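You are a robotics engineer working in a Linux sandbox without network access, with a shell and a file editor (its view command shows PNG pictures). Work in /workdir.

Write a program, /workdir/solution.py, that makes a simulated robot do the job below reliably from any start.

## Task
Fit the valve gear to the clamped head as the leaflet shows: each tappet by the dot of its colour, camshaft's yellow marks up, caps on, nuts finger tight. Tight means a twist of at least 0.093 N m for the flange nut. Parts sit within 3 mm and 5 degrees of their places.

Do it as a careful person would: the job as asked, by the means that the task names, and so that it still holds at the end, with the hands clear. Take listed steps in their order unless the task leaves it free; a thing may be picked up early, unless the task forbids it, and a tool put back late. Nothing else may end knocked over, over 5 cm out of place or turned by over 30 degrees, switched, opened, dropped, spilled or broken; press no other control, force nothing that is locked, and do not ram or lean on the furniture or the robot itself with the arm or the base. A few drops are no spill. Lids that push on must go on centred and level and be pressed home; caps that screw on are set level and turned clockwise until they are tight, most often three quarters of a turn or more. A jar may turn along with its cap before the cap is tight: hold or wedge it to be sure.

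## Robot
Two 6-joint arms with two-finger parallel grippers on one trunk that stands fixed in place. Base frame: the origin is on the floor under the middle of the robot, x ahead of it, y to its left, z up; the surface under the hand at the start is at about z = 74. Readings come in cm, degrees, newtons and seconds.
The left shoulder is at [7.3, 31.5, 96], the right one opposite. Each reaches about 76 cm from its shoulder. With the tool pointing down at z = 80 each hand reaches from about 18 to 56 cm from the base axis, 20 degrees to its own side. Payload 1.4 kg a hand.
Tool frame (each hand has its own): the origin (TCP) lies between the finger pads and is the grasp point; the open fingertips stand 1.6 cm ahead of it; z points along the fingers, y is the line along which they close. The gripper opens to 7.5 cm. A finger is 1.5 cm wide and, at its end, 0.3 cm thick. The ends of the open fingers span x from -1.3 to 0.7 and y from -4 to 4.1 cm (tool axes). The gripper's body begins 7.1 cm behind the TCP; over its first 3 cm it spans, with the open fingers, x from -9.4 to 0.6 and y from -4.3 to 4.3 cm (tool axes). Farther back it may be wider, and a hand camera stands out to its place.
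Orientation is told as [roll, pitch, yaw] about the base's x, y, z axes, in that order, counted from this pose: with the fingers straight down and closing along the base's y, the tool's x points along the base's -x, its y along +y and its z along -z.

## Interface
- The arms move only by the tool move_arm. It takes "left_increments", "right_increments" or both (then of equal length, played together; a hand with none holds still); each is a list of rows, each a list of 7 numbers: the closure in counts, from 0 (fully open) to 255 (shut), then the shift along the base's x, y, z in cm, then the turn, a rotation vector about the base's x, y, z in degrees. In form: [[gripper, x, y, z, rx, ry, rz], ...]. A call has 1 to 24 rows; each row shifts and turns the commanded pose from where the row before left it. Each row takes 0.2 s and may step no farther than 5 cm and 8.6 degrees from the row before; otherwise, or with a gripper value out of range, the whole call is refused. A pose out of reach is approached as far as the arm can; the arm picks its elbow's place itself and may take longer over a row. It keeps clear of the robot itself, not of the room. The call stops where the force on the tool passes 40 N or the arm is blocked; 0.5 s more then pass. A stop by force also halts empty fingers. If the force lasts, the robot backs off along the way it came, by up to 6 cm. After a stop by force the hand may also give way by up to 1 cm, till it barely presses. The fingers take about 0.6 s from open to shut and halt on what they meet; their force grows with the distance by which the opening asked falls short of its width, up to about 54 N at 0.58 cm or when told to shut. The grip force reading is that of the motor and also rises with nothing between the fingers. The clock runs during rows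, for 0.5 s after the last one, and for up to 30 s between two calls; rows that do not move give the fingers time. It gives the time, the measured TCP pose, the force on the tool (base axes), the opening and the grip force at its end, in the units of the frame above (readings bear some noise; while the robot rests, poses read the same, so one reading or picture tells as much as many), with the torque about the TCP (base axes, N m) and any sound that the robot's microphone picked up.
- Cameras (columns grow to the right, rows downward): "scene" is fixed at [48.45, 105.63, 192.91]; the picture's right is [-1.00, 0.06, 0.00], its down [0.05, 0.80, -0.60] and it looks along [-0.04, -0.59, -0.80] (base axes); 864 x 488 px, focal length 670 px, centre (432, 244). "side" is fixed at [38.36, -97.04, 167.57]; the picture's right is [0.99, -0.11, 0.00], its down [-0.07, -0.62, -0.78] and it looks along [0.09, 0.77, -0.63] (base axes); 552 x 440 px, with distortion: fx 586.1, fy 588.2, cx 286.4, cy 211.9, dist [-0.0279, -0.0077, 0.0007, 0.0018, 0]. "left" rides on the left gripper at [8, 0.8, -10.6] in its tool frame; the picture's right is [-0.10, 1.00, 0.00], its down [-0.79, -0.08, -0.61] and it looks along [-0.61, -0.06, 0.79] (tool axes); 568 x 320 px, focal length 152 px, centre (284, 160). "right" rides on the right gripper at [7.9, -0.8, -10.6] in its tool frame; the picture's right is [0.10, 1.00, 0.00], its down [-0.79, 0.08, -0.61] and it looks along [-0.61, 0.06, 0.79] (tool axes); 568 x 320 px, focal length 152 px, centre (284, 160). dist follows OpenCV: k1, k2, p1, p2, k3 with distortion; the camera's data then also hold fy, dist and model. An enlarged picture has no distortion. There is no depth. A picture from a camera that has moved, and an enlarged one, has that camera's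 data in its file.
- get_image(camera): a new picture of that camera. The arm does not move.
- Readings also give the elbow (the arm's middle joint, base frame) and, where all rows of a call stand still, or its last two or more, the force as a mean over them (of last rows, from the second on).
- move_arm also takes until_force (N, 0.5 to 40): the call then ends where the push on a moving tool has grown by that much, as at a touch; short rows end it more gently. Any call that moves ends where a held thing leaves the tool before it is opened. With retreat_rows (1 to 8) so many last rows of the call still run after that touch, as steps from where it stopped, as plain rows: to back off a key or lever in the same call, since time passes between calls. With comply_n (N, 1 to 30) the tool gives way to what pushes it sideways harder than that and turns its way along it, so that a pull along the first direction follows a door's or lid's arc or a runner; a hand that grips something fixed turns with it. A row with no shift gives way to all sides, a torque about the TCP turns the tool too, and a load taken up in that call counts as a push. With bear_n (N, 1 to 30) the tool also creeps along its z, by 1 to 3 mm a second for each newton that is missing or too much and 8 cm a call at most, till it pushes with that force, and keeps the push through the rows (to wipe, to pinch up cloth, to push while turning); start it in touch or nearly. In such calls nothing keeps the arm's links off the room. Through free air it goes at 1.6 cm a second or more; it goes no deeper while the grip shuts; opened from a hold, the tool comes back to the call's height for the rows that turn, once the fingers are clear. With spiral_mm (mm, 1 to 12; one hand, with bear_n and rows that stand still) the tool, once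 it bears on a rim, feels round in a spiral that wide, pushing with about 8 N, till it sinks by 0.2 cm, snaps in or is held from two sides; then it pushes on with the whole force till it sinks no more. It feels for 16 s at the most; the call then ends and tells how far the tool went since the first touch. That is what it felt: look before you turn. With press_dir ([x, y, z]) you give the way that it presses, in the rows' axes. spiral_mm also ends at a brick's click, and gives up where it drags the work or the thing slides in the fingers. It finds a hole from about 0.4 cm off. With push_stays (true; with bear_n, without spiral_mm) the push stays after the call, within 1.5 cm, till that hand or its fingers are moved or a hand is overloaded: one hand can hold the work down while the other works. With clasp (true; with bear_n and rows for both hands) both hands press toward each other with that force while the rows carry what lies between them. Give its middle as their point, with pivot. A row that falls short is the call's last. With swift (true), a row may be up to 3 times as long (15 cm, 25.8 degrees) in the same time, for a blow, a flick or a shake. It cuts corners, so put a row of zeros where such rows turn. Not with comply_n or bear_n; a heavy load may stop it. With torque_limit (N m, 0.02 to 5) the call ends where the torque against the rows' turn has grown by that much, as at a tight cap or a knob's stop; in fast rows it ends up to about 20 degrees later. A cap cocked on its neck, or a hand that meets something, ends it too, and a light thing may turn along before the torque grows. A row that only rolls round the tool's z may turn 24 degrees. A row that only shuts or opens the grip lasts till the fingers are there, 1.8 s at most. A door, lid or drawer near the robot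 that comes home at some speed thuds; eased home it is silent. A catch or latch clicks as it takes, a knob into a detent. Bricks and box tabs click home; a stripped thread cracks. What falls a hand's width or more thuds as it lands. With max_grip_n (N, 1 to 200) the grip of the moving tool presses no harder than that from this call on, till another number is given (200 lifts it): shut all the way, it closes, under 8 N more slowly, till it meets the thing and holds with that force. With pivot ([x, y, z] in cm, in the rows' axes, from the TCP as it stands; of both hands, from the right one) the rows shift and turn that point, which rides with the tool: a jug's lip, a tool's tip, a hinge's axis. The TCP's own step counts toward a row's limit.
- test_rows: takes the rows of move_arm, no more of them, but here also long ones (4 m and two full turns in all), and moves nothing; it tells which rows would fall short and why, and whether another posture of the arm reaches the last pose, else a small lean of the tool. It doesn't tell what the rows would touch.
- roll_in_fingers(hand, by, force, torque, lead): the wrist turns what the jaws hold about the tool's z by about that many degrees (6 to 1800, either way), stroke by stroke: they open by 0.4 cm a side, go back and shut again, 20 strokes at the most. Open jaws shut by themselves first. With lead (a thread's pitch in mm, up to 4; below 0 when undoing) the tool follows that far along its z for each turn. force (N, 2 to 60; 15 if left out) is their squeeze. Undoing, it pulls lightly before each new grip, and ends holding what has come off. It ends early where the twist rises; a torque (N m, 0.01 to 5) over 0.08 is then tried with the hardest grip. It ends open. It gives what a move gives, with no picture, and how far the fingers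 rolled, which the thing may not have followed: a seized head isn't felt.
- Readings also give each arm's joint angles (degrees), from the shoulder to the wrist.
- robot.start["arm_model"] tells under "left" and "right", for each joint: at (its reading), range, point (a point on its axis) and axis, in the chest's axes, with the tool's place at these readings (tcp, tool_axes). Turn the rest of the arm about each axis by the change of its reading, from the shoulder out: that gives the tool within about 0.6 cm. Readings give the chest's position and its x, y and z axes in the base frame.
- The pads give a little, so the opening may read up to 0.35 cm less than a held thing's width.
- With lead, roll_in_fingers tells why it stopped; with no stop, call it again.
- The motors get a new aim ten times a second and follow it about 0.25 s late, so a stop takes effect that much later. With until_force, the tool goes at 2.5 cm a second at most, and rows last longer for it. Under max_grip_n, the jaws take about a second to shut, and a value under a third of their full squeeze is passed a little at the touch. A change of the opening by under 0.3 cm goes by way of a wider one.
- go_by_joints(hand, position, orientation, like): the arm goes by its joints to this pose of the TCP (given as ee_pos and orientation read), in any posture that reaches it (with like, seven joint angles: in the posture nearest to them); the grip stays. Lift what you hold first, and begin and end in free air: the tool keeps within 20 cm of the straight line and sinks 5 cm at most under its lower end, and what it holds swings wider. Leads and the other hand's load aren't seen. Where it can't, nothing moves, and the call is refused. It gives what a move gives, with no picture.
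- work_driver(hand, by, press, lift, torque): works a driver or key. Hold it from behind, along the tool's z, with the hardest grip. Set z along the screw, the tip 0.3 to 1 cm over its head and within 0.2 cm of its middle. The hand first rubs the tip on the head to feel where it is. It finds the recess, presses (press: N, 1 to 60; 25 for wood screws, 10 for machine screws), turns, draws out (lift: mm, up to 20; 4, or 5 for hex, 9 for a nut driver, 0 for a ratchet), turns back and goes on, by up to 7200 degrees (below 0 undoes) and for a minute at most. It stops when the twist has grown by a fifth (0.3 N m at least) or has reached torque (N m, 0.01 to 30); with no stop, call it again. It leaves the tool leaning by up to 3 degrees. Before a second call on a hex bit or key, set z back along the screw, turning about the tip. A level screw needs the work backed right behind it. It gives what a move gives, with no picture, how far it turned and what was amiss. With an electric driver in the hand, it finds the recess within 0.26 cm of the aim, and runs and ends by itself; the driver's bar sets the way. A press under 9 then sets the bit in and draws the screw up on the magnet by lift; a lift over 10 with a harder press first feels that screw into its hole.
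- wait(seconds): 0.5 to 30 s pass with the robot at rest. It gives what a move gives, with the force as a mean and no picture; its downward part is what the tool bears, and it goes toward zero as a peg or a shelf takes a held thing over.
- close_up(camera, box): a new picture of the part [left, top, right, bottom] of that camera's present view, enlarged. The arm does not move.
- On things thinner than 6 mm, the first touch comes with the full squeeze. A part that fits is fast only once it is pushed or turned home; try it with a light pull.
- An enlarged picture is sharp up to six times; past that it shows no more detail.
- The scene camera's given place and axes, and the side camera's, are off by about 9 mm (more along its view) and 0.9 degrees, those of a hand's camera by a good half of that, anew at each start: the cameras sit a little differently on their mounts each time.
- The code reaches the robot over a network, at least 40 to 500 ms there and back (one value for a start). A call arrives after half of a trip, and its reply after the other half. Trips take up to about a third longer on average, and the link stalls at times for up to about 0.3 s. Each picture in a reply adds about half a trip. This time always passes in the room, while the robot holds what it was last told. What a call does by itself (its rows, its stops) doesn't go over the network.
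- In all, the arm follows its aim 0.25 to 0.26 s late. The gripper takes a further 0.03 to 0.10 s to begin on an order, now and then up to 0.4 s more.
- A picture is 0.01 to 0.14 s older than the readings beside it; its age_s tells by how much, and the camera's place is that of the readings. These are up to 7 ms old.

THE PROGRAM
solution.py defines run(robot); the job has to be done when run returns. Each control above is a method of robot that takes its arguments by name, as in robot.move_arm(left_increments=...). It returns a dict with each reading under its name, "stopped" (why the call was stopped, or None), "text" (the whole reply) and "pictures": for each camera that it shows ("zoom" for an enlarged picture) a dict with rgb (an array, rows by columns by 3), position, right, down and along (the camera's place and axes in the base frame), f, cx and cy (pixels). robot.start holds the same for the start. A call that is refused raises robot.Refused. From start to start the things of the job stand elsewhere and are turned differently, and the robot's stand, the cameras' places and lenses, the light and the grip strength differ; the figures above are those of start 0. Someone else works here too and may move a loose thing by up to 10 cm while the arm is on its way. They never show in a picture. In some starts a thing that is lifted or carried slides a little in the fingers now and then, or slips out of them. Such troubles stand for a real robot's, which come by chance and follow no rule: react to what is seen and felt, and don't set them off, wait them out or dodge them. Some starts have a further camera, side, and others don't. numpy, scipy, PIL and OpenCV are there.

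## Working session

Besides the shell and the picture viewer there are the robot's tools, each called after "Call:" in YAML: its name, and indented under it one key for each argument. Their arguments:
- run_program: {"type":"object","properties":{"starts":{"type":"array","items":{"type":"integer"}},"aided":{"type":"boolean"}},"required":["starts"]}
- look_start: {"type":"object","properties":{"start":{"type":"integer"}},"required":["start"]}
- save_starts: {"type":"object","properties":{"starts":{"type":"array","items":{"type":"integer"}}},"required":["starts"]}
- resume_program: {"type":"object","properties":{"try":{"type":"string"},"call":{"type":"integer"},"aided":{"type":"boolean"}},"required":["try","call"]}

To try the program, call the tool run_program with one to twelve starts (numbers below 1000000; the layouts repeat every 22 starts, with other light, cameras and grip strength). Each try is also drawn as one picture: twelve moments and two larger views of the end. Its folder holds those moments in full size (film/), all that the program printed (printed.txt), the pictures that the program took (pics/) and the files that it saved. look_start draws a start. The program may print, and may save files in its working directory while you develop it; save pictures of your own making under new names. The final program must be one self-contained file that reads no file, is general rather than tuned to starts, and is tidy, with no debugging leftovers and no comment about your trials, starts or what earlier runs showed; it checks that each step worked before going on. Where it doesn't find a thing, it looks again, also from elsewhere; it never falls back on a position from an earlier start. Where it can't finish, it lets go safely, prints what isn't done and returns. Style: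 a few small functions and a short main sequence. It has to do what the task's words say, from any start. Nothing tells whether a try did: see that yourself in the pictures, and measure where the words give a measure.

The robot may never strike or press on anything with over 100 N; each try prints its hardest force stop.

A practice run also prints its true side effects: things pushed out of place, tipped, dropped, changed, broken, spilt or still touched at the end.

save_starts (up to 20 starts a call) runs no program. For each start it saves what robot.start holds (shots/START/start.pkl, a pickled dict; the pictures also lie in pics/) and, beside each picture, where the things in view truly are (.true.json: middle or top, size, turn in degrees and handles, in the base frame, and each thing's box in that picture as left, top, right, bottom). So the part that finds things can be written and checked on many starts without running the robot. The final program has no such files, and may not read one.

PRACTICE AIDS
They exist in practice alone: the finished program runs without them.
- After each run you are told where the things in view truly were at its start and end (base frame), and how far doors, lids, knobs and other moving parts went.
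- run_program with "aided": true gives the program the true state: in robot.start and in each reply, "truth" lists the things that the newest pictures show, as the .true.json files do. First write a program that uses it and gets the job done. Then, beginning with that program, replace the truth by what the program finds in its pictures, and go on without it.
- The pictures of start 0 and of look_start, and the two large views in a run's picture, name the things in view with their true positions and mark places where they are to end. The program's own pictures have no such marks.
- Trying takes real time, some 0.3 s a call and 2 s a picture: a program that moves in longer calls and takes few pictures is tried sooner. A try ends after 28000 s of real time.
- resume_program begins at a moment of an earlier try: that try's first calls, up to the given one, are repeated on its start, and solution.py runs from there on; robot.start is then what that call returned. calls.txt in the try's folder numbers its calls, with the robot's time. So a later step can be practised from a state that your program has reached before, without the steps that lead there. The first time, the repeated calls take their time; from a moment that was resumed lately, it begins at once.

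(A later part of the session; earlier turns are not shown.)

```bash
cd /workdir && cat src/e_find.py src/f_plan.py
```

```text
# ---------------------------------------------------------------- kinds of parts

def holds_at(low, tilts=np.arange(-20, 46, 5.0), leans=(0,), middle=0.0):
    """Tool frames that bite on the z axis with the fingertips at the height low.

    They tilt about the line along which the fingers close, and lean to its sides about the height middle.
    """
    frames = turned(-np.outer(tilts, Y)) @ DOWN @ pose(-BITE)
    tips = carry(frames, [(FINGER_FRONT, 0, TIP), (FINGER_PROFILE[0, 1], 0, TIP)])[..., 2].min(1)
    return raised(turned(np.outer(leans, X))[:, None] @ raised(frames, low - middle - tips), middle).reshape(-1, 4, 4)


def yaws(angles):
    return turned(np.outer(angles, Z))


class Kind:
    """What the job needs to know about one kind of part.

    It looks the same after each of its turns. It can be fitted in its firm holds; the loose ones only serve to bring
    it to a better place. mouth is its height over its seat where it begins to go in, let_go where it may be let go.
    """

    def __init__(self, name, count, shape, width, period, firm, loose, mouth, let_go, weight=0.0):
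        self.name, self.count, self.shape, self.width, self.weight = name, count, shape, width, weight
        self.period, self.turns = period, yaws(np.arange(0, 360, period))
        self.holds, self.firm = np.vstack([*firm, *loose]), sum(map(len, firm))
        self.mouth, self.let_go, self.height = mouth, let_go, shape.points[:, 2].max()


STEEP = np.arange(0, 46, 7.5)
BLACK, SILVER = (Kind(colour + " tappet", 4, TAPPET, 3.1, 10, [holds_at(1.4)], [holds_at(1.4, STEEP, (-26, -14, 14, 26), 1.9)],
                      mouth=1.7, let_go=0.6) for colour in ("black", "silver"))
CAPS = Kind("cap", 3, CAP, 1.8, 180, [pose(x * X) @ holds_at(0.8) for x in (0, -1.3, 1.3, -2.6, 2.6)],
            [pose(x * X) @ holds_at(0.95, STEEP, (-22, -12, 12, 22), 1.4) for x in (0, -2.6, 2.6)], mouth=2.95, let_go=1.4)
NUTS = Kind("nut", 6, NUT, 1.3, 60, [holds_at(0.55)], [], mouth=0.95, let_go=0)
SHAFT = Kind("camshaft", 1, CAMSHAFT, 3.2, 360,
             [pose(3 * Y, turn(way * 90 * Z)) @ holds_at(-0.8, spread(20, 10) + 5, way * np.array([22, 30])) for way in (-1, 1)],
             [pose(0.3 * Y, turn(way * 90 * Z)) @ holds_at(-0.7, (12, 24), np.arange(0, 360, 15)) for way in (-1, 1)],
             mouth=2.4, let_go=0, weight=12.8)
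KINDS = (BLACK, SILVER, SHAFT, CAPS, NUTS)


# ---------------------------------------------------------------- finding things

def find_head(views):
    """The head's place in the base frame, by the two green strips on its deck, or None."""
    xs, ys = np.arange(20, 80, 0.5), np.arange(-60, 60, 0.5)
    across, along = np.meshgrid(spread(4, 0.5), spread(21, 0.5), indexing="ij")
    strips = ((np.abs(across) < 0.9) & (np.abs(along) > 1.2) & (np.abs(along) < 18)).astype(np.float32)
    found = []
    for view in views:
        green = (greenness(view.plan(xs, ys, BENCH_IN_BASE + DECK)) > 0.18).astype(np.float32)
        at, score = peak(cv2.filter2D(green, -1, (strips - strips.mean()) / strips.sum()))
        if score > 0.15:
            found.append((xs[0] + 0.5 * at[0] - DOTS[0, 0], ys[0] + 0.5 * at[1], BENCH_IN_BASE))
    return np.median(found, axis=0) if found else None


def find_leaflet(views):
    """The frame of the leaflet, which stands behind the head."""
    guess = pose(18 * X)
    steps = combinations(spread(10, 1), spread(16, 1), [0], [0], [0], spread(24, 3))
    sights = [(view, LEAFLET) for view in views]
    frame = guess @ frame_of(search_shape(sights, guess, steps, 1.0, guess))
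    return fit_shape(sights, frame, [2, 2, 0, 0, 0, 4], cell=1.0)[0]


def dot_shades(view):
    """How bright each dot is against the green strip beside it; not a number where the view doesn't show both."""
    beside = DOTS + np.outer(np.tile((1.3, -1.3), 4), Y)
    dots, strips = view.colours(view.project(np.array([DOTS, beside])))
    return np.where(view.shows(DOTS + 0.15 * Z) & (greenness(strips) > 0.15), dots[:, 1] / strips[:, 1], np.nan)


def outline(view, things, swell=0.0):
    """Which pixels show any of these shapes with their frames, grown by swell."""
    mask = np.zeros(view.rgb.shape[:2], np.uint8)
    for shape, frame in things:
        for corners, _ in shape.pieces:
            corners = carry(frame, corners)
            hull = cv2.convexHull(np.clip(view.project(corners), -9999, 9999).astype(np.int32))
            cv2.fillConvexPoly(mask, hull, 1)
            cv2.polylines(mask, [hull], True, 1, int(min(2 * swell / view.pixel_at(corners), 60)) + 1)
    return mask > 0


def bench_and_brass(view):
    """Which pixels have the bench's blue, and which the yellow of the nuts and the camshaft's marks."""
    red, _, blue = cv2.split(cv2.GaussianBlur(view.rgb, (0, 0), 1.2))
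    blueness = (blue - red) / (blue + red + 30)
    bench = np.median(blueness[blueness >= min(max(0.06, 0.7 * np.percentile(blueness, 85)), blueness.max())])
    return blueness > 0.6 * bench, blueness < bench - 0.37


def tappet_kind(view, frame):
    """A tappet's top may glare and its side mirrors the bench, so its darkest and brightest spots are taken together."""
    own = view.rgb[outline(view, [(TAPPET, frame)]) & ~outline(view, view.screens, 0.2), 1]
    if not len(own):
        return None
    shade = np.sqrt(np.percentile(own, (10, 90)).prod()) / np.median(view.rgb[bench_and_brass(view)[0], 1])
    return BLACK if shade < 0.58 else SILVER


def identify(view, blob, kinds, blobs, covered):
    """The kind and frame of the part that shows as this blob, one of the blobs that a mask holds, or None."""
    lengthwise = np.linalg.eigh(np.cov(view.at_height(blob, 1.7)[:, :2].T))[1][:, 1]
    best, least = None, 0.55
    for kind in kinds:
        guess = pose(view.at_height(blob.mean(0), 0.7 * kind.height) * (1, 1, 0),
                     turn(np.degrees(np.arctan2(*lengthwise[::-1])) * Z))
        reach, swivel = 0.6 * kind.height, 24 * (kind.shape is not TAPPET)
        steps = combinations(*[spread(reach, reach / 6)] * 2, [0], [0], [0], spread(swivel, 6))
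        frame, match = fit_shape([(view, kind.shape)], guess, [1, 1, 0, 0, 0, swivel], steps=steps, cell=reach / 6)
        points = carry(frame, kind.shape.points)
        if match > least and view.holds(view.project(points), 0).mean() > 0.9 and view.shows(points).mean() > 0.5:
            inside, near, around = (outline(view, [(kind.shape, frame)], swell) for swell in (0, 0.25, 0.8))
            around &= ~near & ~covered
            if blobs[inside].mean() > 0.25 and blobs[around].sum() < 0.3 * around.sum():
                best, least = (kind is SILVER and tappet_kind(view, frame) or kind, frame), match
    return best


def spot_parts(view):
    """The kinds and frames of the small parts that stand on the bench and aren't among the view's screens."""
    (bench, brass), covered = bench_and_brass(view), outline(view, view.screens, 0.4)
    for kinds, blobs in (([NUTS], brass), ([SILVER, CAPS], ~bench & ~brass & ~covered)):
        blobs = cv2.morphologyEx(blobs.astype(np.uint8), cv2.MORPH_OPEN, np.ones((3, 3)))
        _, labels, boxes, middles = cv2.connectedComponentsWithStats(blobs)
        for label, place in enumerate(view.at_height(middles, 1.0)):
            pixel = view.pixel_at(place)
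            clear = label and pixel < 0.16 and angle_between(view.eye - place, Z) < 62 and (np.abs(place[:2]) < (34, 66)).all()
            if clear and 0.3 < boxes[label, 4] * (pixel / kinds[0].height) ** 2 < 6:
                found = identify(view, np.argwhere(labels == label)[:, ::-1], kinds, blobs, covered)
                if found:
                    yield found


def yellow_marks(view, frame):
    """For each mark that a camshaft at this frame would show to the view, whether it is yellow there."""
    marks = carry(frame, np.mean(YELLOW_MARKS, axis=1) + 0.1 * Z)
    shown = view.shows(marks) & ~CAMSHAFT.hides(frame, view.eye, marks, 0) & (angle_between(view.eye - marks, frame[:3, 2]) < 65)
    brass = cv2.dilate(bench_and_brass(view)[1].astype(np.uint8), np.ones((5, 5)))
    return (view.colours(view.project(marks)[None], brass)[0] > 0)[shown]


def row_of_lobes(view, axes):
    """Of these frames, shifted along their y, the one at which the picture is dark like the row of lobes."""
    ys = spread(32, 0.25)
    lobes = (np.abs(spread(17.5, 0.25)[:, None] - BORES).min(1) < 0.65).astype(np.float32)
    shades = np.where(outline(view, view.screens), np.log(120), view.shades[0][..., 0])
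    rows = sum(view.colours(view.project(carry(axes, block([x], ys, [0.5]))), shades) for x in (-0.5, 0.5))
    scores = cv2.filter2D(rows, -1, (lobes.mean() - lobes)[None]) * (np.abs(ys) < 15)
    best, along = np.unravel_index(scores.argmax(), scores.shape)
    return axes[best] @ pose(ys[along] * Y)


def find_camshaft(view):
    """The camshaft's frame, on its rest or in front of the head, or None."""
    steps = combinations(spread(0.9, 0.3), spread(0.9, 0.3), [0], [0], [0], spread(2, 1))
    on_bench = frame_of(combinations(spread(10, 0.5) - 19, [0], [2], [0], [0], spread(30, 1.5)))
    for axis in (pose(REST_MIDDLE + ON_REST * Z), row_of_lobes(view, on_bench)):
        if view.shows(carry(axis, block([0], (-22, -20, 20, 22), [1]))).all():
            fits = [fit_shape([(view, CAMSHAFT)], axis @ turned(end * Z) @ turned(roll * Y), [1, 1, 0.3, 1, 15, 2], axis, steps, 0.3)
                    for end in (0, 180) for roll in range(0, 360, 45)]
            scores = [match + (np.where(yellow_marks(view, frame), 0.04, -0.1).sum() if match > 0.55 else 0) for frame, match in fits]
            if max(scores) > 0.72:
                return fits[np.argmax(scores)][0]
    return None


# ---------------------------------------------------------------- room for the hand

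ROOM_ENOUGH = 2.5
ARCHES = [np.zeros(6)] + [size * np.array([0, -1, elbow, wrist, 0, 0])
                          for size in (8, 16, 28) for elbow, wrist in ((0, 0), (0.9, 0.1), (0.4, 0.6))]


@lru_cache
def hand_points(opening):
    """Points spread over the fingers, the palm, the wrist and the camera, in the tool frame."""
    points = [combinations(np.linspace(-9.4, 0.6, 6), np.linspace(-4.5, 4.5, 5), (-6, -10)),
              combinations((7.3, 8.9, 10.5), (-2.3, 0, 2.3), (-10.7, -13.9)), combinations((2.5, 5), (-1, 1), [-12]),
              lathed((4.5, -14), (4.5, -19), (4.5, -24), centre=(-CRANK, 0), sides=8)]
    for z in (1.6, 1.1, 0.6, 0, -0.6, -1.2, -1.8, -2.4, -3.1, -3.8, -4.6):
        back, thickness = (np.interp(-z, -FINGER_PROFILE[:, 0], FINGER_PROFILE[:, i]) for i in (1, 2))
        ys = np.array([-thickness, 0, 0, thickness]) + np.array([-1, -1, 1, 1]) * opening / 2
        points.append(combinations(np.linspace(back, FINGER_FRONT, min(int(-back / 0.7) + 3, 8)), ys, [z]))
    return np.vstack(points)


def room_around(points, obstacles):
    """How far each set of points is from the nearest obstacle. Nothing is reached from below."""
    flat = points.reshape(-1, 3)
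    room = np.minimum(4 * flat[:, 2], ROOM_ENOUGH)
    for shape, frame in obstacles:
        boxes = [carry(frame, corners) for corners, _ in shape.pieces]
        about = np.flatnonzero(within_reach_of(np.vstack(boxes), flat))
        for corners, (_, planes) in zip(boxes, shape.pieces):
            near, planes = about[within_reach_of(corners, flat[about])], planes @ inv(frame)
            planes = planes[planes[:, 2] > -0.1]
            beside = np.maximum(corners.min(0) - flat[near], flat[near] - corners.max(0))[:, :2].max(1)
            room[near] = np.minimum(room[near], np.maximum((flat[near] @ planes[:, :3].T + planes[:, 3]).max(1), beside))
    return room.reshape(points.shape[:-1]).min(-1)


def within_reach_of(corners, points):
    low, high = corners.min(0) - ROOM_ENOUGH, corners.max(0) + ROOM_ENOUGH
    x, y, z = points.T
    return (x > low[0]) & (x < high[0]) & (y > low[1]) & (y < high[1]) & (z < high[2])


def joint_margin(joints):
    return np.minimum(joints - JOINT_RANGE[0], JOINT_RANGE[1] - joints).min(-1)


def strain(arm, tools, opening, rise, obstacles, watched):
    """How awkward each tool frame is for the arm to come down to from rise above it; infinite where it can't.

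    It counts against a frame if the head hides the watched point from the hand's camera.
    """
    flat = tools.reshape(-1, 4, 4)
    costs, lean = np.full(len(flat), np.inf), angle_between(flat[:, :3, 2], -Z)
    near = np.flatnonzero((lean < 55) & (joint_margin(joints_for(inv(arm.stand @ frame_of(arm.errors[0])) @ flat)) > -8))
    for some in np.array_split(near, len(near) // 200 + 1) if len(near) else ():
        margin = joint_margin(arm.joints_at(np.stack([flat[some], raised(flat[some], rise)]))).min(0)
        room = room_around(carry(flat[some], hand_points(opening)), obstacles)
        eyes = (flat[some] @ arm.mount)[:, :3, 3]
        blind = HEAD.hides(np.eye(4), eyes, np.broadcast_to(watched, eyes.shape), 0)
        cost = np.exp(-margin / 8) + 0.25 / np.maximum(room, 0.1) + (lean[some] / 45) ** 2 + 3 * blind
        costs[some] = np.where((margin > 0) & (room > 0.1), cost, np.inf)
    return costs.reshape(tools.shape[:-2])


def vantages(arm, target, swing, height):
    """Tool frames, the most upright first, from which the hand's camera sees the target in front of the fingers."""
    x, y, _ = target - arm.stand[:3, 3]
    tools = turned((np.degrees(np.arctan2(y, x)) + swing) * Z) @ holds_at(0, (5, 10, 0, 15, 20, 25, 30, -10, 35, 40, -20))
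    tools[:, :3, 3] = 0
    eyes, rays = (tools @ arm.mount)[:, :3, 3], tools[:, :3, :3] @ unit(Z - 0.25 * X)
    tools[:, :3, 3] = target - eyes - rays * (target[2] - height - eyes[:, 2:]) / rays[:, 2:]
    return tools[joint_margin(arm.joints_at(tools)) > 4]


def route_to(arm, goal, points, obstacles):
    """Joint readings that lead up, across and down to the goal and keep these points of the tool clear. Or None."""
    ends = np.array([arm.tool, goal])
    end_rooms = room_around(carry(ends, points), obstacles)

    def clear(joints, wanted):
        """Whether the way through these readings has the wanted room. Near its ends it needs less."""
        if joint_margin(joints[1:]).min() < min(joint_margin(joints[0]), 0) - 2:
            return False
        tools = arm.tools_at(joints)
        away = norm(tools[:, None, :3, 3] - ends[:, :3, 3], axis=-1)
        need = (end_rooms - 0.4 * np.abs(end_rooms) - 0.02 + 0.12 * np.maximum(away - 8, 0)).min(1)
        return (room_around(carry(tools, points), obstacles) > np.minimum(need, wanted)).all()

    def legs_from(tool, wanted):
        inward = unit((arm.stand[:3, 3] - tool[:3, 3]) * (1, 1, 0))
        yield arm.joints_at(tool[None])
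        for height in (3, 6, 10, 16):
            rises = np.linspace(0, height, height // 2 + 2)[:, None]
            for back, nod in ((0, 0), (0, 2), (0.4, 0), (0.4, 2), (1, 0), (-0.5, 1)):
                nods = turn(nod * np.maximum(rises - 2, 0) * np.cross(Z, inward))
                leg = arm.joints_at(pose(tool[:3, 3] + rises * (Z + back * inward), nods @ tool[:3, :3]))
                if clear(leg, wanted):
                    yield leg
                    break

    for wanted in (ROOM_ENOUGH - 0.3, 1.0):
        ways = product(legs_from(ends[0], wanted), legs_from(goal, wanted), ARCHES)
        for up, down, arch in sorted(ways, key=lambda way: len(way[0]) + len(way[1]) + norm(way[2]) / 3):
            shares = np.linspace(0, 1, 4 * int((np.abs(up[-1] - down[-1]) + 2 * np.abs(arch)).max() / 8 + 1) + 1)[:, None]
            across = up[-1] + shares * (down[-1] - up[-1]) + np.sin(np.pi * shares) * arch
            if clear(across[::4], wanted) and clear(across, wanted):
                return np.vstack([up[1:], across[4::4], down[-2::-1] if len(down) > 1 else down[:0]])
    return None
```

```bash
cd /workdir && cat src/g_bench.py && cat plan_test.py layouts.py harness.py dev.py solution.py show.py viz.py mont.py
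```

```text
# ---------------------------------------------------------------- the bench and what is on it

PARKED = {"left": pose((24, 52, 100)) @ DOWN, "right": pose((24, -52, 100)) @ DOWN}
TILES = combinations((-14, 14), (-24, 24, -48, 48, 0), [0])
TILE, FRONT = block((-15, 15), (-14, 14), (0, 2)), block((-28, -12), (-33, 33), (0, 6))


class Part:
    def __init__(self, kind, frame):
        self.kind, self.frame, self.fitted = kind, frame, False


class Bench:
    """The arms, the fixed cameras, and all that is known of the things round them."""

    def __init__(self, robot):
        self.robot, self.arms = robot, [Arm(robot, side) for side in SHOULDERS]
        self.head, self.leaflet, self.lenses = np.zeros(3), pose(10 * X), {}
        self.parts, self.phantoms, self.last_seen = [], [], np.array([-14.0, 0, 0])

    def things(self, *but):
        """The shapes and frames of all that stands on the bench, but for these parts."""
        return ([(HEAD, np.eye(4)), (REST, pose(REST_MIDDLE)), (LEAFLET_STAND, self.leaflet)]
                + [(part.kind.shape, part.frame) for part in self.parts if part not in but])

    def obstacles(self, *but):
        return self.things(*but) + [(TRUNK, pose(-self.head))]

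    def loose(self, kind):
        return [part for part in self.parts if part.kind is kind and not part.fitted]

    def forget(self, part):
        self.parts.remove(part)
        self.last_seen = part.frame[:3, 3]

    # ---- moving about

    def travel(self, arm, goal):
        """Takes the hand and what it holds to this frame, with the other arm out of the way."""
        for other in self.arms:
            if other is not arm:
                self.park(other)
        self.take(arm, goal)

    def take(self, arm, goal):
        points = hand_points(round(arm.opening, 1))
        if arm.part:
            points = np.vstack([points, carry(arm.held, arm.part.kind.shape.points[::7])])
        route = route_to(arm, goal, points, self.obstacles(arm.part))
        if route is None:
            raise Mishap("there was no free way")
        arm.parked = False
        if not arm.follow(route, 2 if arm.load else 4, rest=3):
            raise Mishap("the arm was stopped on its way")

    def park(self, arm):
        if not arm.parked:
            self.take(arm, pose(-self.head) @ PARKED[arm.side])
            arm.parked = True

    def go_and_see(self, arm, target, swing, height):
        """Takes the hand to where its camera sees the target. Tells whether it could."""
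        for tool in vantages(arm, target, swing, height):
            if room_around(carry(tool, hand_points(FULL_OPENING)), self.obstacles()) > 2:
                arm.set_opening(FULL_OPENING)
                with suppress(Mishap):
                    self.travel(arm, tool)
                    return True
        return False

    # ---- setting up

    def locate_head(self):
        """Parks the arms and makes the head the world's origin."""
        for arm in self.arms:
            arm.move(raised(arm.tool, BENCH_IN_BASE + 27 - arm.tool[2, 3]), PARKED[arm.side], pace=4)
        head = find_head([View(picture) for picture in self.robot.start["pictures"].values()])
        if head is None:
            head = find_head([View(self.robot.get_image(camera=name)["pictures"][name]) for name in self.robot.start["pictures"]])
        if head is None:
            raise Mishap("the head wasn't found")
        self.head = head
        for arm in self.arms:
            arm.stand, arm.parked = pose(-head) @ arm.stand, True

    def fixed_view(self, name, points):
        view = close_up(self.robot, name, self.lenses[name], points)
        view.frame, view.screens = self.lenses[name].frame, [(HEAD, np.eye(4))]
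        return view

    def place_cameras(self):
        """Places the fixed cameras by the deck, and returns their views of it."""
        views = []
        for name in self.robot.start["pictures"].keys() - SHOULDERS.keys():
            self.lenses[name] = lens = View(self.robot.start["pictures"][name])
            lens.frame = pose(-self.head) @ lens.frame
            view = self.fixed_view(name, block((-10, 10), (-24, 24), [DECK]))
            if place_view(view, 4):
                lens.frame = view.frame
                views.append(view)
            else:
                del self.lenses[name]
        return views

    def calibrate(self, arm):
        """Teaches an arm where its fingers and the head truly are, and returns its views of the deck."""
        if not any(arm.find_fingers() > 0.6 for _ in range(2)):
            raise Mishap(f"the {arm.side} camera didn't show its fingers")
        views, side = [], np.sign(SHOULDERS[arm.side][1])
        for y, swing, height in ((8, 0, 25), (12, -35, 22), (12, 35, 22), (16, -70, 20), (0, 0, 21), (14, 0, 19), (4, 20, 24)):
            if len(views) < 5 and self.go_and_see(arm, np.array([0, side * y, DECK]), side * swing, height):
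                view = arm.sight_deck([(HEAD, np.eye(4))], max(6 / 2.5 ** len(views), 0.6))
                views += [view] if view else []
        if len(views) < 2:
            raise Mishap(f"the {arm.side} camera didn't find the deck")
        return views

    def set_up(self):
        """Gets to know the head, the arms and the leaflet. Returns the kind of tappet that each dot asks for."""
        self.locate_head()
        behind = block((8, 45), (-33, 33), (0, 27))
        decks = self.place_cameras()
        leaflets = [self.fixed_view(name, behind) for name in self.lenses]
        for arm in self.arms:
            decks += self.calibrate(arm)
            leaflets.append(arm.look(behind, [(HEAD, np.eye(4))]))
        self.leaflet = find_leaflet(leaflets)
        shades = np.ma.median(np.ma.masked_invalid([dot_shades(view) for view in decks]), axis=0)
        if shades.mask.any() or (shades < 0.65).sum() != BLACK.count:
            raise Mishap("the dots couldn't be read")
        return [BLACK if shade < 0.65 else SILVER for shade in shades]

    # ---- looking for the parts

    def views_of(self, areas):
        """Views of these areas: first by the fixed cameras, then by the hands from more and more sides."""
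        for name, lens in sorted(self.lenses.items()):
            for area in areas:
                if lens.holds(lens.project(area.mean(0)), -20):
                    for arm in self.arms:
                        self.park(arm)
                    yield self.fixed_view(name, area)
        for swing, nearness in product((0, -50, 50), (0, 1)):
            for area in areas:
                arm = sorted(self.arms, key=lambda arm: norm(arm.stand[:3, 3] - area.mean(0)))[nearness]
                if self.go_and_see(arm, area.mean(0), swing, 27):
                    yield arm.look(area)

    def look_for_camshaft(self):
        for view in self.views_of([FRONT]):
            view.screens = view.screens + self.things()[::2]
            frame = find_camshaft(view)
            if frame is not None:
                self.parts.append(Part(SHAFT, frame))
                return

    def look_for_small_parts(self):
        """Looks over the bench, nearest to where a part was last seen first, till none is missing."""
        for view in self.views_of([tile + TILE for tile in TILES[np.argsort(norm(TILES - self.last_seen, axis=1))]]):
            small = [part for part in self.parts if part.kind is not SHAFT and not part.fitted]
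            view.screens = view.screens + self.things(*small)
            for kind, frame in spot_parts(view):
                if all(norm(frame[:3, 3] - place) > 1 for place in self.phantoms):
                    self.parts = [part for part in self.parts if part not in small or gap(part.frame, frame)[0] > 1.6]
                    self.parts.append(Part(kind, frame))
            if not set(self.missing()) - {SHAFT}:
                return

    def missing(self):
        return [kind for kind in KINDS if sum(part.kind is kind for part in self.parts) < kind.count]

    def survey(self):
        if SHAFT in self.missing():
            self.look_for_camshaft()
        if set(self.missing()) - {SHAFT}:
            self.look_for_small_parts()


# ---------------------------------------------------------------- choosing hands, holds and stopovers

EASY, HOP, LOOSE = 6.0, 4.0, 2.0
STROKES = {60: 2.5, 120: 0.6, 180: 0.0}  # what it costs to screw a nut on in strokes of so many degrees


class Seat:
    """The place where a part is to end. Its landmark is a shape with its frame that can be seen right there."""

    def __init__(self, kind, position, landmark=None):
        self.kind, self.frame, self.landmark = kind, pose(position), landmark
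        self.name = f"{kind.name} at x = {position[0]:g}, y = {position[1]:g}"


def stopovers(kind):
    """The frames at which a part can be put down on its way."""
    if kind is SHAFT:
        places = [(*REST_MIDDLE[:2], ON_REST, end, roll) for end in (0, 180) for roll in range(0, 360, 15)]
        places += [(x, side * y, 2, end, roll) for x, y in ((-23, 25), (-11, 32)) for side in (-1, 1)
                   for end in (0, 180) for roll in range(0, 360, 90)]
        return np.array([pose(place[:3], turn(place[3] * Z) @ turn(place[4] * Y)) for place in places])
    places = np.vstack([block((-20, -11, -2), (-37, -29, 29, 37), [0]), block([-23], (-18, -6, 6, 18), [0]),
                        block((-17, -12), (-18, 18), [0]), block(REST_MIDDLE[:1], (-4, 4), [REST_PLATE])])
    on_deck = pose(block([-4.1 if kind.shape is TAPPET else -4.6], (-13, -6, 6, 13), [DECK]), turn(90 * Z))
    return np.vstack([(pose(places)[:, None] @ yaws((0, 45, 90, 135) if kind is CAPS else [0])).reshape(-1, 4, 4), on_deck])


class Errand:
    """Finds the easiest way to bring one of these parts to the seat. Whim blurs the costs, to try other ways."""

    def __init__(self, bench, seat, parts, whim):
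        self.bench, self.seat, self.kind, self.parts, self.whim = bench, seat, seat.kind, parts, whim
        self.around = bench.obstacles(*parts[:len(parts) == 1])

    def blurred(self, costs):
        return costs + self.whim * np.random.random(costs.shape)

    def at_place(self, arm, frame, holds, obstacles, every=1):
        """The costs, by turn and hold, of taking or leaving a part that stands free at this frame."""
        tools = (frame @ self.kind.turns[::every])[:, None] @ holds
        return strain(arm, tools, self.kind.width + 1.6, 3.5, obstacles, frame[:3, 3] + 0.5 * Z)

    def at_seat(self, arm, holds):
        """The costs, by way and hold, of fitting a part, and for each way the part's frame and the length of a stroke."""
        kind, seat = self.kind, self.seat
        frames = seat.frame @ (yaws(np.arange(0, 360, 10)) if kind is NUTS else kind.turns)
        costs = strain(arm, raised(frames, kind.let_go)[:, None] @ holds, kind.width + (1.5 if kind is NUTS else 0.6),
                       kind.mouth - kind.let_go + 2, self.bench.obstacles(*self.parts), seat.frame[:3, 3] + (kind.mouth + 0.5) * Z)
        if kind is not NUTS:
            return costs, list(product([0], frames))
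        swept = [np.max([np.roll(costs, k, 0) for k in range(arc // 10 + 1)], 0) + extra for arc, extra in STROKES.items()]
        return np.vstack(swept), list(product(STROKES, frames))

    def by_hold(self, costs):
        """Costs by arm, turn and hold as costs by arm and hold, infinite for the holds that weren't weighed."""
        best = np.min(costs, axis=1)
        return np.pad(best, ((0, 0), (0, len(self.kind.holds) - best.shape[1])), constant_values=np.inf)

    @cached_property
    def direct(self):
        return self.by_hold([self.at_seat(arm, self.kind.holds[:self.kind.firm])[0] for arm in self.bench.arms])

    @cached_property
    def onward(self):
        """The free stopovers, the cost of going on from each to the seat, and the least cost of going on with each hold."""
        kind, movable = self.kind, self.around[2:]
        spots = [spot for spot in stopovers(kind) if room_around(carry(spot, kind.shape.points[::5]) + Z / 2, movable) > 0.4]
        holds = kind.holds if kind is SHAFT else kind.holds[:kind.firm]
        stops = np.array([self.by_hold([self.at_place(arm, spot, holds, self.around + [(kind.shape, spot)], len(kind.turns) // 10 + 1)
                                        for arm in self.bench.arms]) for spot in spots]).reshape(-1, *self.direct.shape)
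        with_hold = self.direct
        for _ in range(3):
            from_spot = (stops + with_hold).min((1, 2)) + HOP
            with_hold = np.minimum(with_hold, (stops + from_spot[:, None, None]).min(0, initial=np.inf))
        if kind is not SHAFT:
            with_hold[:, kind.firm:] = with_hold.min(1, keepdims=True) + HOP + LOOSE
        return spots, from_spot, with_hold

    def first_grip(self):
        """The arm, the part and the tool's frame on that part to begin with."""
        for holds in (self.kind.holds[:self.kind.firm], self.kind.holds):
            costs = np.array([[self.at_place(arm, part.frame, holds, self.bench.obstacles()) for arm in self.bench.arms]
                              for part in self.parts])
            easy = len(holds) == self.kind.firm and (costs + self.direct[:, None, :len(holds)]).min() < EASY
            costs = self.blurred(costs + (self.direct if easy else self.onward[2])[:, None, :len(holds)])
            if costs.min() < (EASY if self.kind is SHAFT else 2 * EASY + HOP) + self.whim:
                break
        if costs.min() == np.inf:
            raise Mishap("no hand could reach one")
        part, arm, way, hold = np.unravel_index(costs.argmin(), costs.shape)
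        return self.bench.arms[arm], self.parts[part], self.kind.turns[way] @ holds[hold], hold < self.kind.firm

    def way_to_seat(self, arm):
        """The length of a stroke and the frame in which the held part is best fitted, or None if it can't be so."""
        costs, ways = self.at_seat(arm, inv(arm.held)[None])
        return ways[self.blurred(costs).argmin()] if costs.min() < np.inf else None

    def best_stopover(self, arm):
        spots, from_spot, _ = self.onward
        costs = np.array([self.at_place(arm, spot, inv(arm.held)[None], self.around)[:, 0] + min(rest, 99)
                          for spot, rest in zip(spots, from_spot)])
        if not np.isfinite(costs).any():
            raise Mishap("there was no place to put it down")
        spot, way = np.unravel_index(self.blurred(costs).argmin(), costs.shape)
        return spots[spot] @ self.kind.turns[way]


"""Development: plans whole jobs on the true layouts, with routes, without a robot."""
from layouts import *
import tmp.lib as lib,time,sys
KN={'black tappet':BLACK,'silver tappet':SILVER,'camshaft':SHAFT,'camshaft cap':CAPS,'flange nut':NUTS}
def seats():
    dots=[SILVER,BLACK,BLACK,SILVER]*2
    S=[Seat(k,(0,y,6.4)) for k in(BLACK,SILVER) for y,d in zip(BORES,dots) if d is k]+[Seat(SHAFT,(0,0,BEARING))]
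    return S+[Seat(CAPS,(0,y,BEARING)) for y in(0,19.5,-19.5)]+[Seat(NUTS,(x,y,13)) for y in(0,19.5,-19.5) for x in(2.7,-2.7)]
def jump(b,a,T,out):
    P=hand_points(round(a.opening,1))
    if a.part: P=np.vstack([P,carry(a.held,a.part.kind.shape.points[::7])])
    r=route_to(a,T,P,b.obstacles(a.part))
    if r is None: out.append('NOROUTE')
    a.joints=a.joints_at(T)
for i in map(int,sys.argv[1:]):
    r,H,L,P=layout(i);b=Bench(r);b.head=H;b.leaflet=L
    for a in b.arms: a.stand=pose(-H)@a.stand;a.joints=a.joints_at(pose(-H)@PARKED[a.side])
    b.parts=[Part(KN[n],F) for n,F in P]
    if i==4: b.parts[[p.kind for p in b.parts].index(SHAFT)].frame@=turned(180*Y)
    t0=time.process_time();out=[]
    for s in seats():
        if not b.loose(s.kind):
            if s.kind is not NUTS: out.append('none');continue
            b.parts.append(Part(NUTS,pose([-8,-33,0])))
        out.append('|'+s.kind.name[:3])
        for hop in range(5):
            e=Errand(b,s,b.loose(s.kind),0)
            try: a,p,rel,firm=e.first_grip()
            except Mishap: out.append('FAIL'+str([q.frame[:2,3].round() for q in b.loose(s.kind)]));b.parts.remove(b.loose(s.kind)[0]);break
            a.opening=s.kind.width+1.6;jump(b,a,backed(p.frame@rel,3.8),out);a.joints=a.joints_at(p.frame@rel)
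            a.part,a.held,a.opening=p,inv(rel),s.kind.width
            w=e.way_to_seat(a) if firm else None
            out.append(a.side[0].upper()+('' if firm else '~%d'%angle_between((p.frame@rel)[:3,1],Z)))
            if w:
                jump(b,a,raised(w[1],s.kind.mouth+3)@rel,out);p.frame=s.frame;p.fitted=True;a.part=None
                if w[0]: out.append(str(w[0]))
                break
            try: F=e.best_stopover(a)
            except Mishap: out.append('NOSPOT');a.part=None;b.parts.remove(p);break
            jump(b,a,raised(F,3)@rel,out);p.frame=F;a.part=None;out.append('(%d,%d,%d)'%tuple(F[:3,3].round())+(str(turn_of(F).round()) if s.kind is SHAFT else ''))
    print(i,H[:2],' '.join(out),'%.0fs'%(time.process_time()-t0),flush=True)
"""Development: the true layouts as world frames."""
from tmp.lib import *
from truth import truth
import pickle,os
np.set_printoptions(precision=2,suppress=True,linewidth=220)
I=np.eye(4)
HEADS={4:(53.5,5),14:(48.5,5),16:(48.5,10)}
class R: pass
def layout(i):
    T=truth(i);c=[t for t in T if t['name']=='camshaft'][0]
    H=np.array([*HEADS.get(i%22,(c['centre'][0]+17,c['centre'][1]+.7)),74.])
    r=R();r.start=pickle.load(open(f'/workdir/shots/{i}/start.pkl','rb'))
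    f=f'/workdir/tmp/leaf{i}.pkl'
    if not os.path.exists(f):
        V=[View(r.start['pictures'][k]) for k in r.start['pictures'] if k in('scene','side')]
        for v in V: v.frame=pose(-H)@v.frame;place_view(v,4);v.screens=[(HEAD,I)]
        pickle.dump(find_leaflet(V[:1])[0],open(f,'wb'))
    P=[]
    for t in T:
        n=t['name'];p=np.array(t['centre'])-H
        if n=='camshaft': F=pose(p,turn(Z*(t['yaw']+90))@turn(Y*t['tilt']))@pose(.7*Y)
        else: F=pose(p*[1,1,0],turn(Z*(t['yaw']+90*('cap' in n))))
        P.append((n,F))
    return r,H,pickle.load(open(f,'rb')),P
"""Development only: counts calls, saves checkpoints and views."""
import pickle,glob,os,time,numpy as np
np.set_printoptions(precision=2,suppress=True,linewidth=220)
class Proxy:
    def __init__(s,robot): s._r=robot;s.n=0;s.start=robot.start;s.Refused=robot.Refused;s.last=robot.start
    def __getattr__(s,k):
        if k.startswith('_'): raise AttributeError(k)
        f=getattr(s._r,k)
        def g(**kw):
            s.n+=1;r=f(**kw)
            if 'time' in r: s.last=r
            return r
        return g
    def __getstate__(s): return {'n':s.n}
def checkpoint(robot,name,state):
    pickle.dump((robot.n,robot.last['time'],state),open(f'ck_{name}.pkl','wb'));print(f'== checkpoint {name}: call {robot.n}, t={robot.last["time"]}')
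def restore(robot,path):
    n,t,state=pickle.load(open(path,'rb'));robot.n=n;print('restored',path,n,t,robot.start['time']);return state
def keep(name,obj):
    os.makedirs('keep',exist_ok=True);pickle.dump(obj,open(f'keep/{name}.pkl','wb'))
import glob
def load(*parts):
    src=''.join(open(f).read() for f in sorted(glob.glob('/workdir/src/*.py')) if not parts or f.split('/')[-1][0] in parts)
    open('/workdir/tmp/lib.py','w').write(src)
    return src
import sys; sys.path.insert(0,'/workdir')
from tmp.lib import *
from harness import *
I=np.eye(4)
TILES=combinations((-14,14),(-48,-24,0,24,48),[0])
def slim(v):
    import copy
    u=copy.copy(v);u.rgb=v.rgb.astype(np.uint8);u.shades=None;u.screens=None;return u
def vantage(arm,target,swing,height):
    x,y,_=target-arm.stand[:3,3]
    tools=turned((np.degrees(np.arctan2(y,x))+swing)*Z)@turned(-np.outer((5,10,0,15,20,25,30,-10,35,40,-20),Y))@DOWN
    rays=tools[:,:3,:3]@unit(Z-0.25*X);eyes=(tools@arm.mount)[:,:3,3]
    tools[:,:3,3]=target-eyes-rays*((target[2]-height-eyes[:,2])/rays[:,2])[:,None]
    able=joint_margin(arm.joints_at(tools))>4
    return tools[able]
def run(robot):
    robot=Proxy(robot);t0=time.time();k=[0]
    def save(tag,v,**kw): k[0]+=1;keep(f'{k[0]:03d}_{tag}',dict(view=slim(v),**kw))
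    H=find_head([View(p) for p in robot.start['pictures'].values()]);print('head',H)
    arms=[Arm(robot,s,H) for s in('left','right')]
    fixed=[(HEAD,I),(REST,pose(-17*X)),(TRUNK,pose(-H)),(LEAFLET,pose(10*X))]
    def travel(a,T):
        r=route_to(a,T,hand_points(round(a.opening,1)),fixed)
        if r is None: print('no route',T[:3,3]);return False
        if not a.follow(r,4,rest=3): print('STOP',a.stopped)
        return True
    park=lambda a:travel(a,pose(np.array([24,52 if a.side=='left' else -52,100])-H)@DOWN)
    for a in arms:
        a.move(pose(a.tool[:3,3]*[1,1,0]+27*Z,a.tool),pace=4);park(a)
        print('fingers',round(a.find_fingers(),2));a.set_opening(7.5)
    leaf=[]
    box=block((8,45),(-33,33),(0,27))
    for name in ('scene','side'):
        if name not in robot.start['pictures']: continue
        lens=View(robot.start['pictures'][name]);lens.frame=pose(-H)@lens.frame
        v=close_up(robot,name,lens,block((-10,10),(-24,24),[DECK]));v.frame=lens.frame
        ok=place_view(v,4);print(name,ok and len(ok[0]),step_of(inv(lens.frame)@v.frame));lens.frame=v.frame;save(name+'_deck',v)
        v=close_up(robot,name,lens,box);v.frame=lens.frame;v.screens=[(HEAD,I)];leaf.append(v);save(name+'_leaf',v)
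        for t in TILES:
            if lens.holds(lens.project(t),-20):
                v=close_up(robot,name,lens,t+block((-15,15),(-14,14),(0,2)));v.frame=lens.frame;save(name+'_tile',v,tile=t)
    for a in arms:
        sg=1 if a.side=='left' else -1;d=6
        for y,sw,z in((8,0,25),(12,-35,22),(12,35,22),(0,0,21),(16,-70,20)):
            T=vantage(a,np.array([0,y*sg,DECK]),sw*sg,z)
            if not len(T): print('skip');continue
            travel(a,T[0]);b=a.tool;v=a.sight_deck([(HEAD,I)],d);print(a.side,v is not None,step_of(inv(b)@a.tool))
            if v is not None: d=max(d/2.5,.6)
            if z==21 or z==25:
                v=a.look(box,[(HEAD,I)]);save(a.side+'_leaf',v,tool=a.tool,opening=a.opening)
                if z==21: leaf.append(v)
        park(a)
    F,m=find_leaflet(leaf);print('leaflet',step_of(F),m);fixed[-1]=(LEAFLET,F);keep('leaflet',(F,H))
    for a,b in (arms,arms[::-1]):
        for t in TILES[np.lexsort(TILES.T[:2])]:
            if t[1]*(1 if a.side=='left' else -1)<0: continue
            T=vantage(a,t,0,27)
            T=[x for x in T if room_around(carry(x,hand_points(7.5))[None],fixed)[0]>2.4]
            if not len(T): print('skip',a.side,t);continue
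            if travel(a,T[0]): save(a.side+'_tile',a.look(t+block((-15,15),(-14,14),(0,2))),tile=t,tool=a.tool,opening=a.opening)
        park(a)
    print('real %.0f cpu %.0f sim %.0f calls %d'%(time.time()-t0,time.process_time(),robot.last['time'],robot.n))
import sys,pickle,glob
from viz import *
def load(f):
    d=pickle.load(open(f,'rb'));v=d['view'];fr=v.frame
    u=View(dict(rgb=v.rgb,f=v.f,cx=v.centre[0],cy=v.centre[1],right=X,down=Y,along=Z,position=0*Z));u.frame=fr
    if 'tool' in d: u.screens=[(hand_shape(round(d['opening'],1)),d['tool']),(HEAD,np.eye(4))]
    d['view']=u;return d
def shape(n): return CAMSHAFT if n=='camshaft' else CAP if 'cap' in n else NUT if 'nut' in n else TAPPET
if __name__=='__main__':
    run=sys.argv[1];ims=[];L=[]
    for k in sys.argv[2:]:
        f=glob.glob(f'runs/{run}*/keep/{int(k):03d}*')[0];d=load(f)
        ims.append(draw(d['view'],[(shape(d['name']),d['frame'])] if 'frame' in d else []));L.append(f.split('/')[-1])
    mont(ims,'tmp/m.png',3 if len(ims)>4 else 2,.8 if len(ims)>4 else 1,L)
from tmp.lib import *
from mont import mont
def draw(view,items,col=(255,0,0),gamma=.7,r=12):
    im=(255*(view.rgb/255)**gamma).astype(np.uint8).copy()
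    for it in items:
        P=edges_seen(view,it[0],it[1])[0]
        for u in view.project(P): cv2.circle(im,tuple(((u-.5)*16).astype(int).tolist()),r,it[2] if len(it)>2 else col,-1,16,4)
    return im
def crop(v,F,S,c=1.,half=2.3,px=220,every=1):
    im=(255*(v.rgb/255)**.7).astype(np.uint8);u=v.project(carry(F,[0,0,c]));k=px/(half/v.pixel_at(F[:3,3]))
    M=np.float32([[k,0,px-k*u[0]],[0,k,px-k*u[1]]]);im=cv2.warpAffine(im,M,(2*px,2*px),flags=cv2.INTER_CUBIC)
    for q in v.project(edges_seen(v,S,F)[0])[::every]: cv2.circle(im,tuple((((q-.5)*k+M[:,2])*16).astype(int).tolist()),14,(255,0,0),-1,16,4)
    return im
import sys
from PIL import Image, ImageDraw
def mont(files,out,cols=3,scale=1.0,labels=None):
    ims=[Image.open(f).convert('RGB') if isinstance(f,str) else Image.fromarray(f) for f in files]
    ims=[i.resize((int(i.width*scale),int(i.height*scale)),Image.LANCZOS) for i in ims]
    w=max(i.width for i in ims);h=max(i.height for i in ims)
    rows=(len(ims)+cols-1)//cols
    M=Image.new('RGB',(w*cols,h*rows))
    for k,i in enumerate(ims):
        M.paste(i,((k%cols)*w,(k//cols)*h))
        ImageDraw.Draw(M).text(((k%cols)*w+3,(k//cols)*h+3),str(labels[k]) if labels else (files[k][-30:] if isinstance(files[k],str) else str(k)),fill=(255,255,0))
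    M.save(out)
if __name__=='__main__':
    mont(sys.argv[4:],sys.argv[1],int(sys.argv[2]),float(sys.argv[3]))
```

```bash
cd /workdir && cat exp.py | head -220
```

```text
from tmp.lib import *
from harness import *
import json
I=np.eye(4)
def slim(v):
    import copy
    u=copy.copy(v);u.rgb=v.rgb.astype(np.uint8);u.shades=None;u.screens=None;return u
def said(r): return [l for l in r['text'].split('\n') if ':' not in l[:22] and 'joints allow' not in l or 'sound' in l]
class W:
    def __init__(s,robot,st):
        s.robot=robot
        V=[View(p) for p in robot.start['pictures'].values()]
        s.H=find_head(V);print('head',s.H)
        s.arms={k:Arm(robot,k,s.H) for k in('left','right')}
        s.fixed=[(HEAD,I),(REST,pose(-17*X)),(TRUNK,pose(-s.H))];s.parts=[];s.k=0
        for k,a in s.arms.items():
            a.move(pose(a.tool[:3,3]*[1,1,0]+27*Z,a.tool),pace=4);s.park(a,True)
        for k,a in s.arms.items():
            print('fingers',k,a.find_fingers());a.set_opening(7.5)
        views=[]
        for k,a in s.arms.items():
            sg=1 if k=='left' else -1
            d=6
            for x,y,z,psi,th in ((-6,8,24,0,20),(-8,14,22,-30,25),(-6,14,20,20,20),(-12,0,22,-10,15),(-4,20,19,-60,25)):
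                T=pose([x,y*sg,z],turn(Z*psi*sg)@turn(-Y*th))@DOWN
                if joint_margin(a.joints_at(T))<0: print('skip');continue
                a.move(T,pace=4);b=a.tool;v=a.sight_deck([(HEAD,I)],d)
                print(k,v is not None,step_of(inv(b)@a.tool))
                if v is not None:d=max(d/2.5,.6)
                if len(views)<1+(sg<0):views.append(a.look([[18,-30,0],[18,30,0],[35,0,30]],[(HEAD,I)]))
            s.park(a,True)
        F,m=find_leaflet(views);print('leaflet',step_of(F),m);s.fixed.append((LEAFLET,F))
        T={}
        for f in glob.glob(f'/workdir/shots/{st}/pics/*.true.json'):
            for t in json.load(open(f))['things']: T[(t['name'],tuple(t['centre']))]=t
        cs=[e for e in T.values() if e['name']=='camshaft'][0]['centre'];s.Ht=H=np.array([cs[0]+17,cs[1]+.7,74])
        for t in T.values():
            p=(t['centre']-H)*[1,1,0];n=t['name']
            s.parts.append([n,pose([-17,0,3.95]) if n=='camshaft' else pose(p,turn(Z*(t['yaw']+90*('cap' in n))))])
    def attach(s,robot):
        s.robot=robot
        for a in s.arms.values(): a.robot=robot;a.note(robot.wait(seconds=.5));a.load=getattr(a,'load',0.);a.aim=getattr(a,'aim',a.joints+a.lead)
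    def shape(s,n): return CAMSHAFT if n=='camshaft' else CAP if 'cap' in n else NUT if 'nut' in n else TAPPET
    def obstacles(s,but=None): return s.fixed+[(s.shape(p[0]),p[1]) for p in s.parts if p is not but]
    def screens(s,but=None): return [(HEAD,I)]+[(s.shape(p[0]),p[1]) for p in s.parts if p is not but]
    def park(s,a,direct=False):
        T=pose(np.array([24,52 if a.side=='left' else -52,100])-s.H)@DOWN
        a.move(T,pace=4) if direct else s.travel(a,T)
    def travel(s,a,T,part=None,held=None):
        P=hand_points(round(a.opening,1))
        if held is not None: P=np.vstack([P,carry(held,s.shape(part[0]).points[::7])])
        t=time.process_time();legs=route_to(a,T,P,s.obstacles(part if held is not None else None))
        print('  route',len(legs),round(time.process_time()-t,2))
        ok=a.follow(legs,4,rest=3)
        if not ok: print('  STOP',a.stopped)
    def save(s,tag,v,**kw):
        s.k+=1;keep(f'{s.k:03d}_{tag}',dict(view=slim(v),**kw))
    def around(s,n,F,m=1.):
        sh=s.shape(n);P=sh.points;return carry(F,combinations(*np.c_[P.min(0)-m,P.max(0)+m]))
    def measure(s,a,part,slack,reach=0,tag='m',yaw=0):
        n,F=part;v=a.look(s.around(n,F,.8+reach),s.screens(part))
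        steps=combinations(spread(reach,.12),spread(reach,.12),[0],[0],[0],spread(yaw,10) if yaw else [0]) if reach else None
        G,m=fit_shape([(v,s.shape(n))],F,slack,steps=steps);print('  measure',n,step_of(inv(F)@G),round(m,2));part[1]=G
        s.save(tag,v,name=n,frame=G,tool=a.tool,opening=a.opening);return m
    def in_hand(s,a,part,held,slack,tag='h'):
        n=part[0];F=a.tool@held;v=a.look(s.around(n,F,.8),s.screens(part));F=a.tool@held
        G,m=fit_shape([(v,s.shape(n))],F,slack,pivot=a.tool@pose(BITE),cell=.1)
        h=inv(a.tool)@G;print('  in hand',step_of(pose(-BITE)@h@inv(held)@pose(BITE)),round(m,2),'open',a.opening)
        s.save(tag,v,name=n,frame=G,tool=a.tool,opening=a.opening);return h
    def plan(s,part,goal,low,width,yaws,gyaws,rise,arms=('left','right'),tilts=TILTS,holds=None):
        best=(np.inf,);holds=holds_at(low,tilts) if holds is None else holds
        for k in arms:
            a=s.arms[k]
            A=(part[1]@turned(np.outer(yaws,Z)))[:,None]@holds;B=(goal@turned(np.outer(gyaws,Z)))[:,None]@holds
            ca=strain(a,A,width+1.6,3.5,s.obstacles(),part[1][:3,3]+.5*Z);cb=strain(a,B,width+.6,rise,s.obstacles(part),goal[:3,3]+(low+.8)*Z)
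            j=(ca.min(0)+cb.min(0)).argmin();c=ca[:,j].min()+cb[:,j].min()
            if c<best[0]: best=(c,a,A[ca[:,j].argmin(),j],B[cb[:,j].argmin(),j],yaws[ca[:,j].argmin()],gyaws[cb[:,j].argmin()],j)
        print(' plan',part[0],best[0],*((best[1].side,)+best[4:] if len(best)>1 else ()));return best
    def pick(s,a,part,A,width,**how):
        rel=inv(part[1])@A
        a.set_opening(width+1.6);s.travel(a,pose(3.5*Z)@A);b=a.tool;print('  deck',a.sight_deck(s.screens()) is not None,step_of(inv(b)@a.tool))
        r='tappet' not in part[0]
        s.measure(a,part,[.5,.5,.1,0,0,5*r],.7,'hover',30*('nut' in part[0]))
        A=part[1]@rel;a.move(pose(1.8*Z)@A);s.measure(a,part,[.1,.1,.05,0,0,2*r],0,'near')
        A=part[1]@rel;n=s.robot.n;a.glide(A,.12);print('  at grasp',s.robot.n-n,step_of(inv(A)@a.tool))
        held=inv(a.tool)@part[1];a.set_opening(0,**how);print('  closed',a.opening,a.force,step_of(inv(A)@a.tool))
        held[1,3]-=(carry(held,carry(inv(part[1]),carry(A,BITE))))[1]
        return s.in_hand(a,part,held,[.1,.03,.1,1,2,1],'grasp')

    def bear(s,a,n,rows=6,**kw):
        r=s.robot;b=a.tool;t=r.last['time'];a.play(a.still_rows(rows),bear_n=n,press_dir=[0,0,-1],**kw);print('  bear',n,kw,(a.tool-b)[:3,3],a.force,round(r.last['time']-t,1),a.stopped,said(r.last))
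```

View /workdir/start0/pics/000_scene.png

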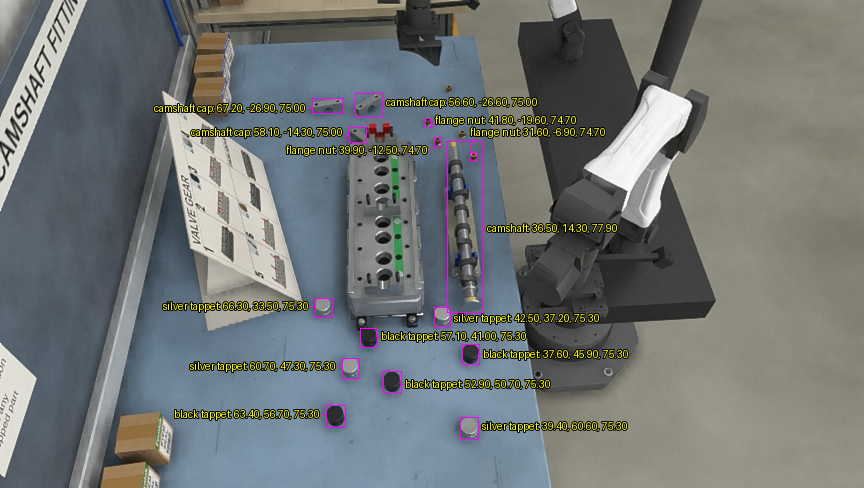

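```bash
cd /workdir && ls runs | tr '\n' ' ' && ls runs/026* runs/025* | head -40
```

```text
003_start14 004_start11 005_start11 006_start9 007_start12 008_start12 008_start6 008_start9 009_start19 010_start31 011_start1 012_start1 013_start1 014_start1 014_start24 015_start1 016_start1 017_start1 018_start1 019_start1 020_start1 021_start1 022_start1 023_start1 024_start1 025_start1 026_start1 027_start0 027_start10 027_start14 027_start16 027_start18 027_start3 027_start4 027_start7 runs/025_start1:
calls.txt
ck_over.pkl
film
film.png
keep
pics
printed.txt
solution.py

runs/026_start1:
calls.txt
ck_late.pkl
ck_over.pkl
film
film.png
keep
pics
printed.txt
solution.py
```

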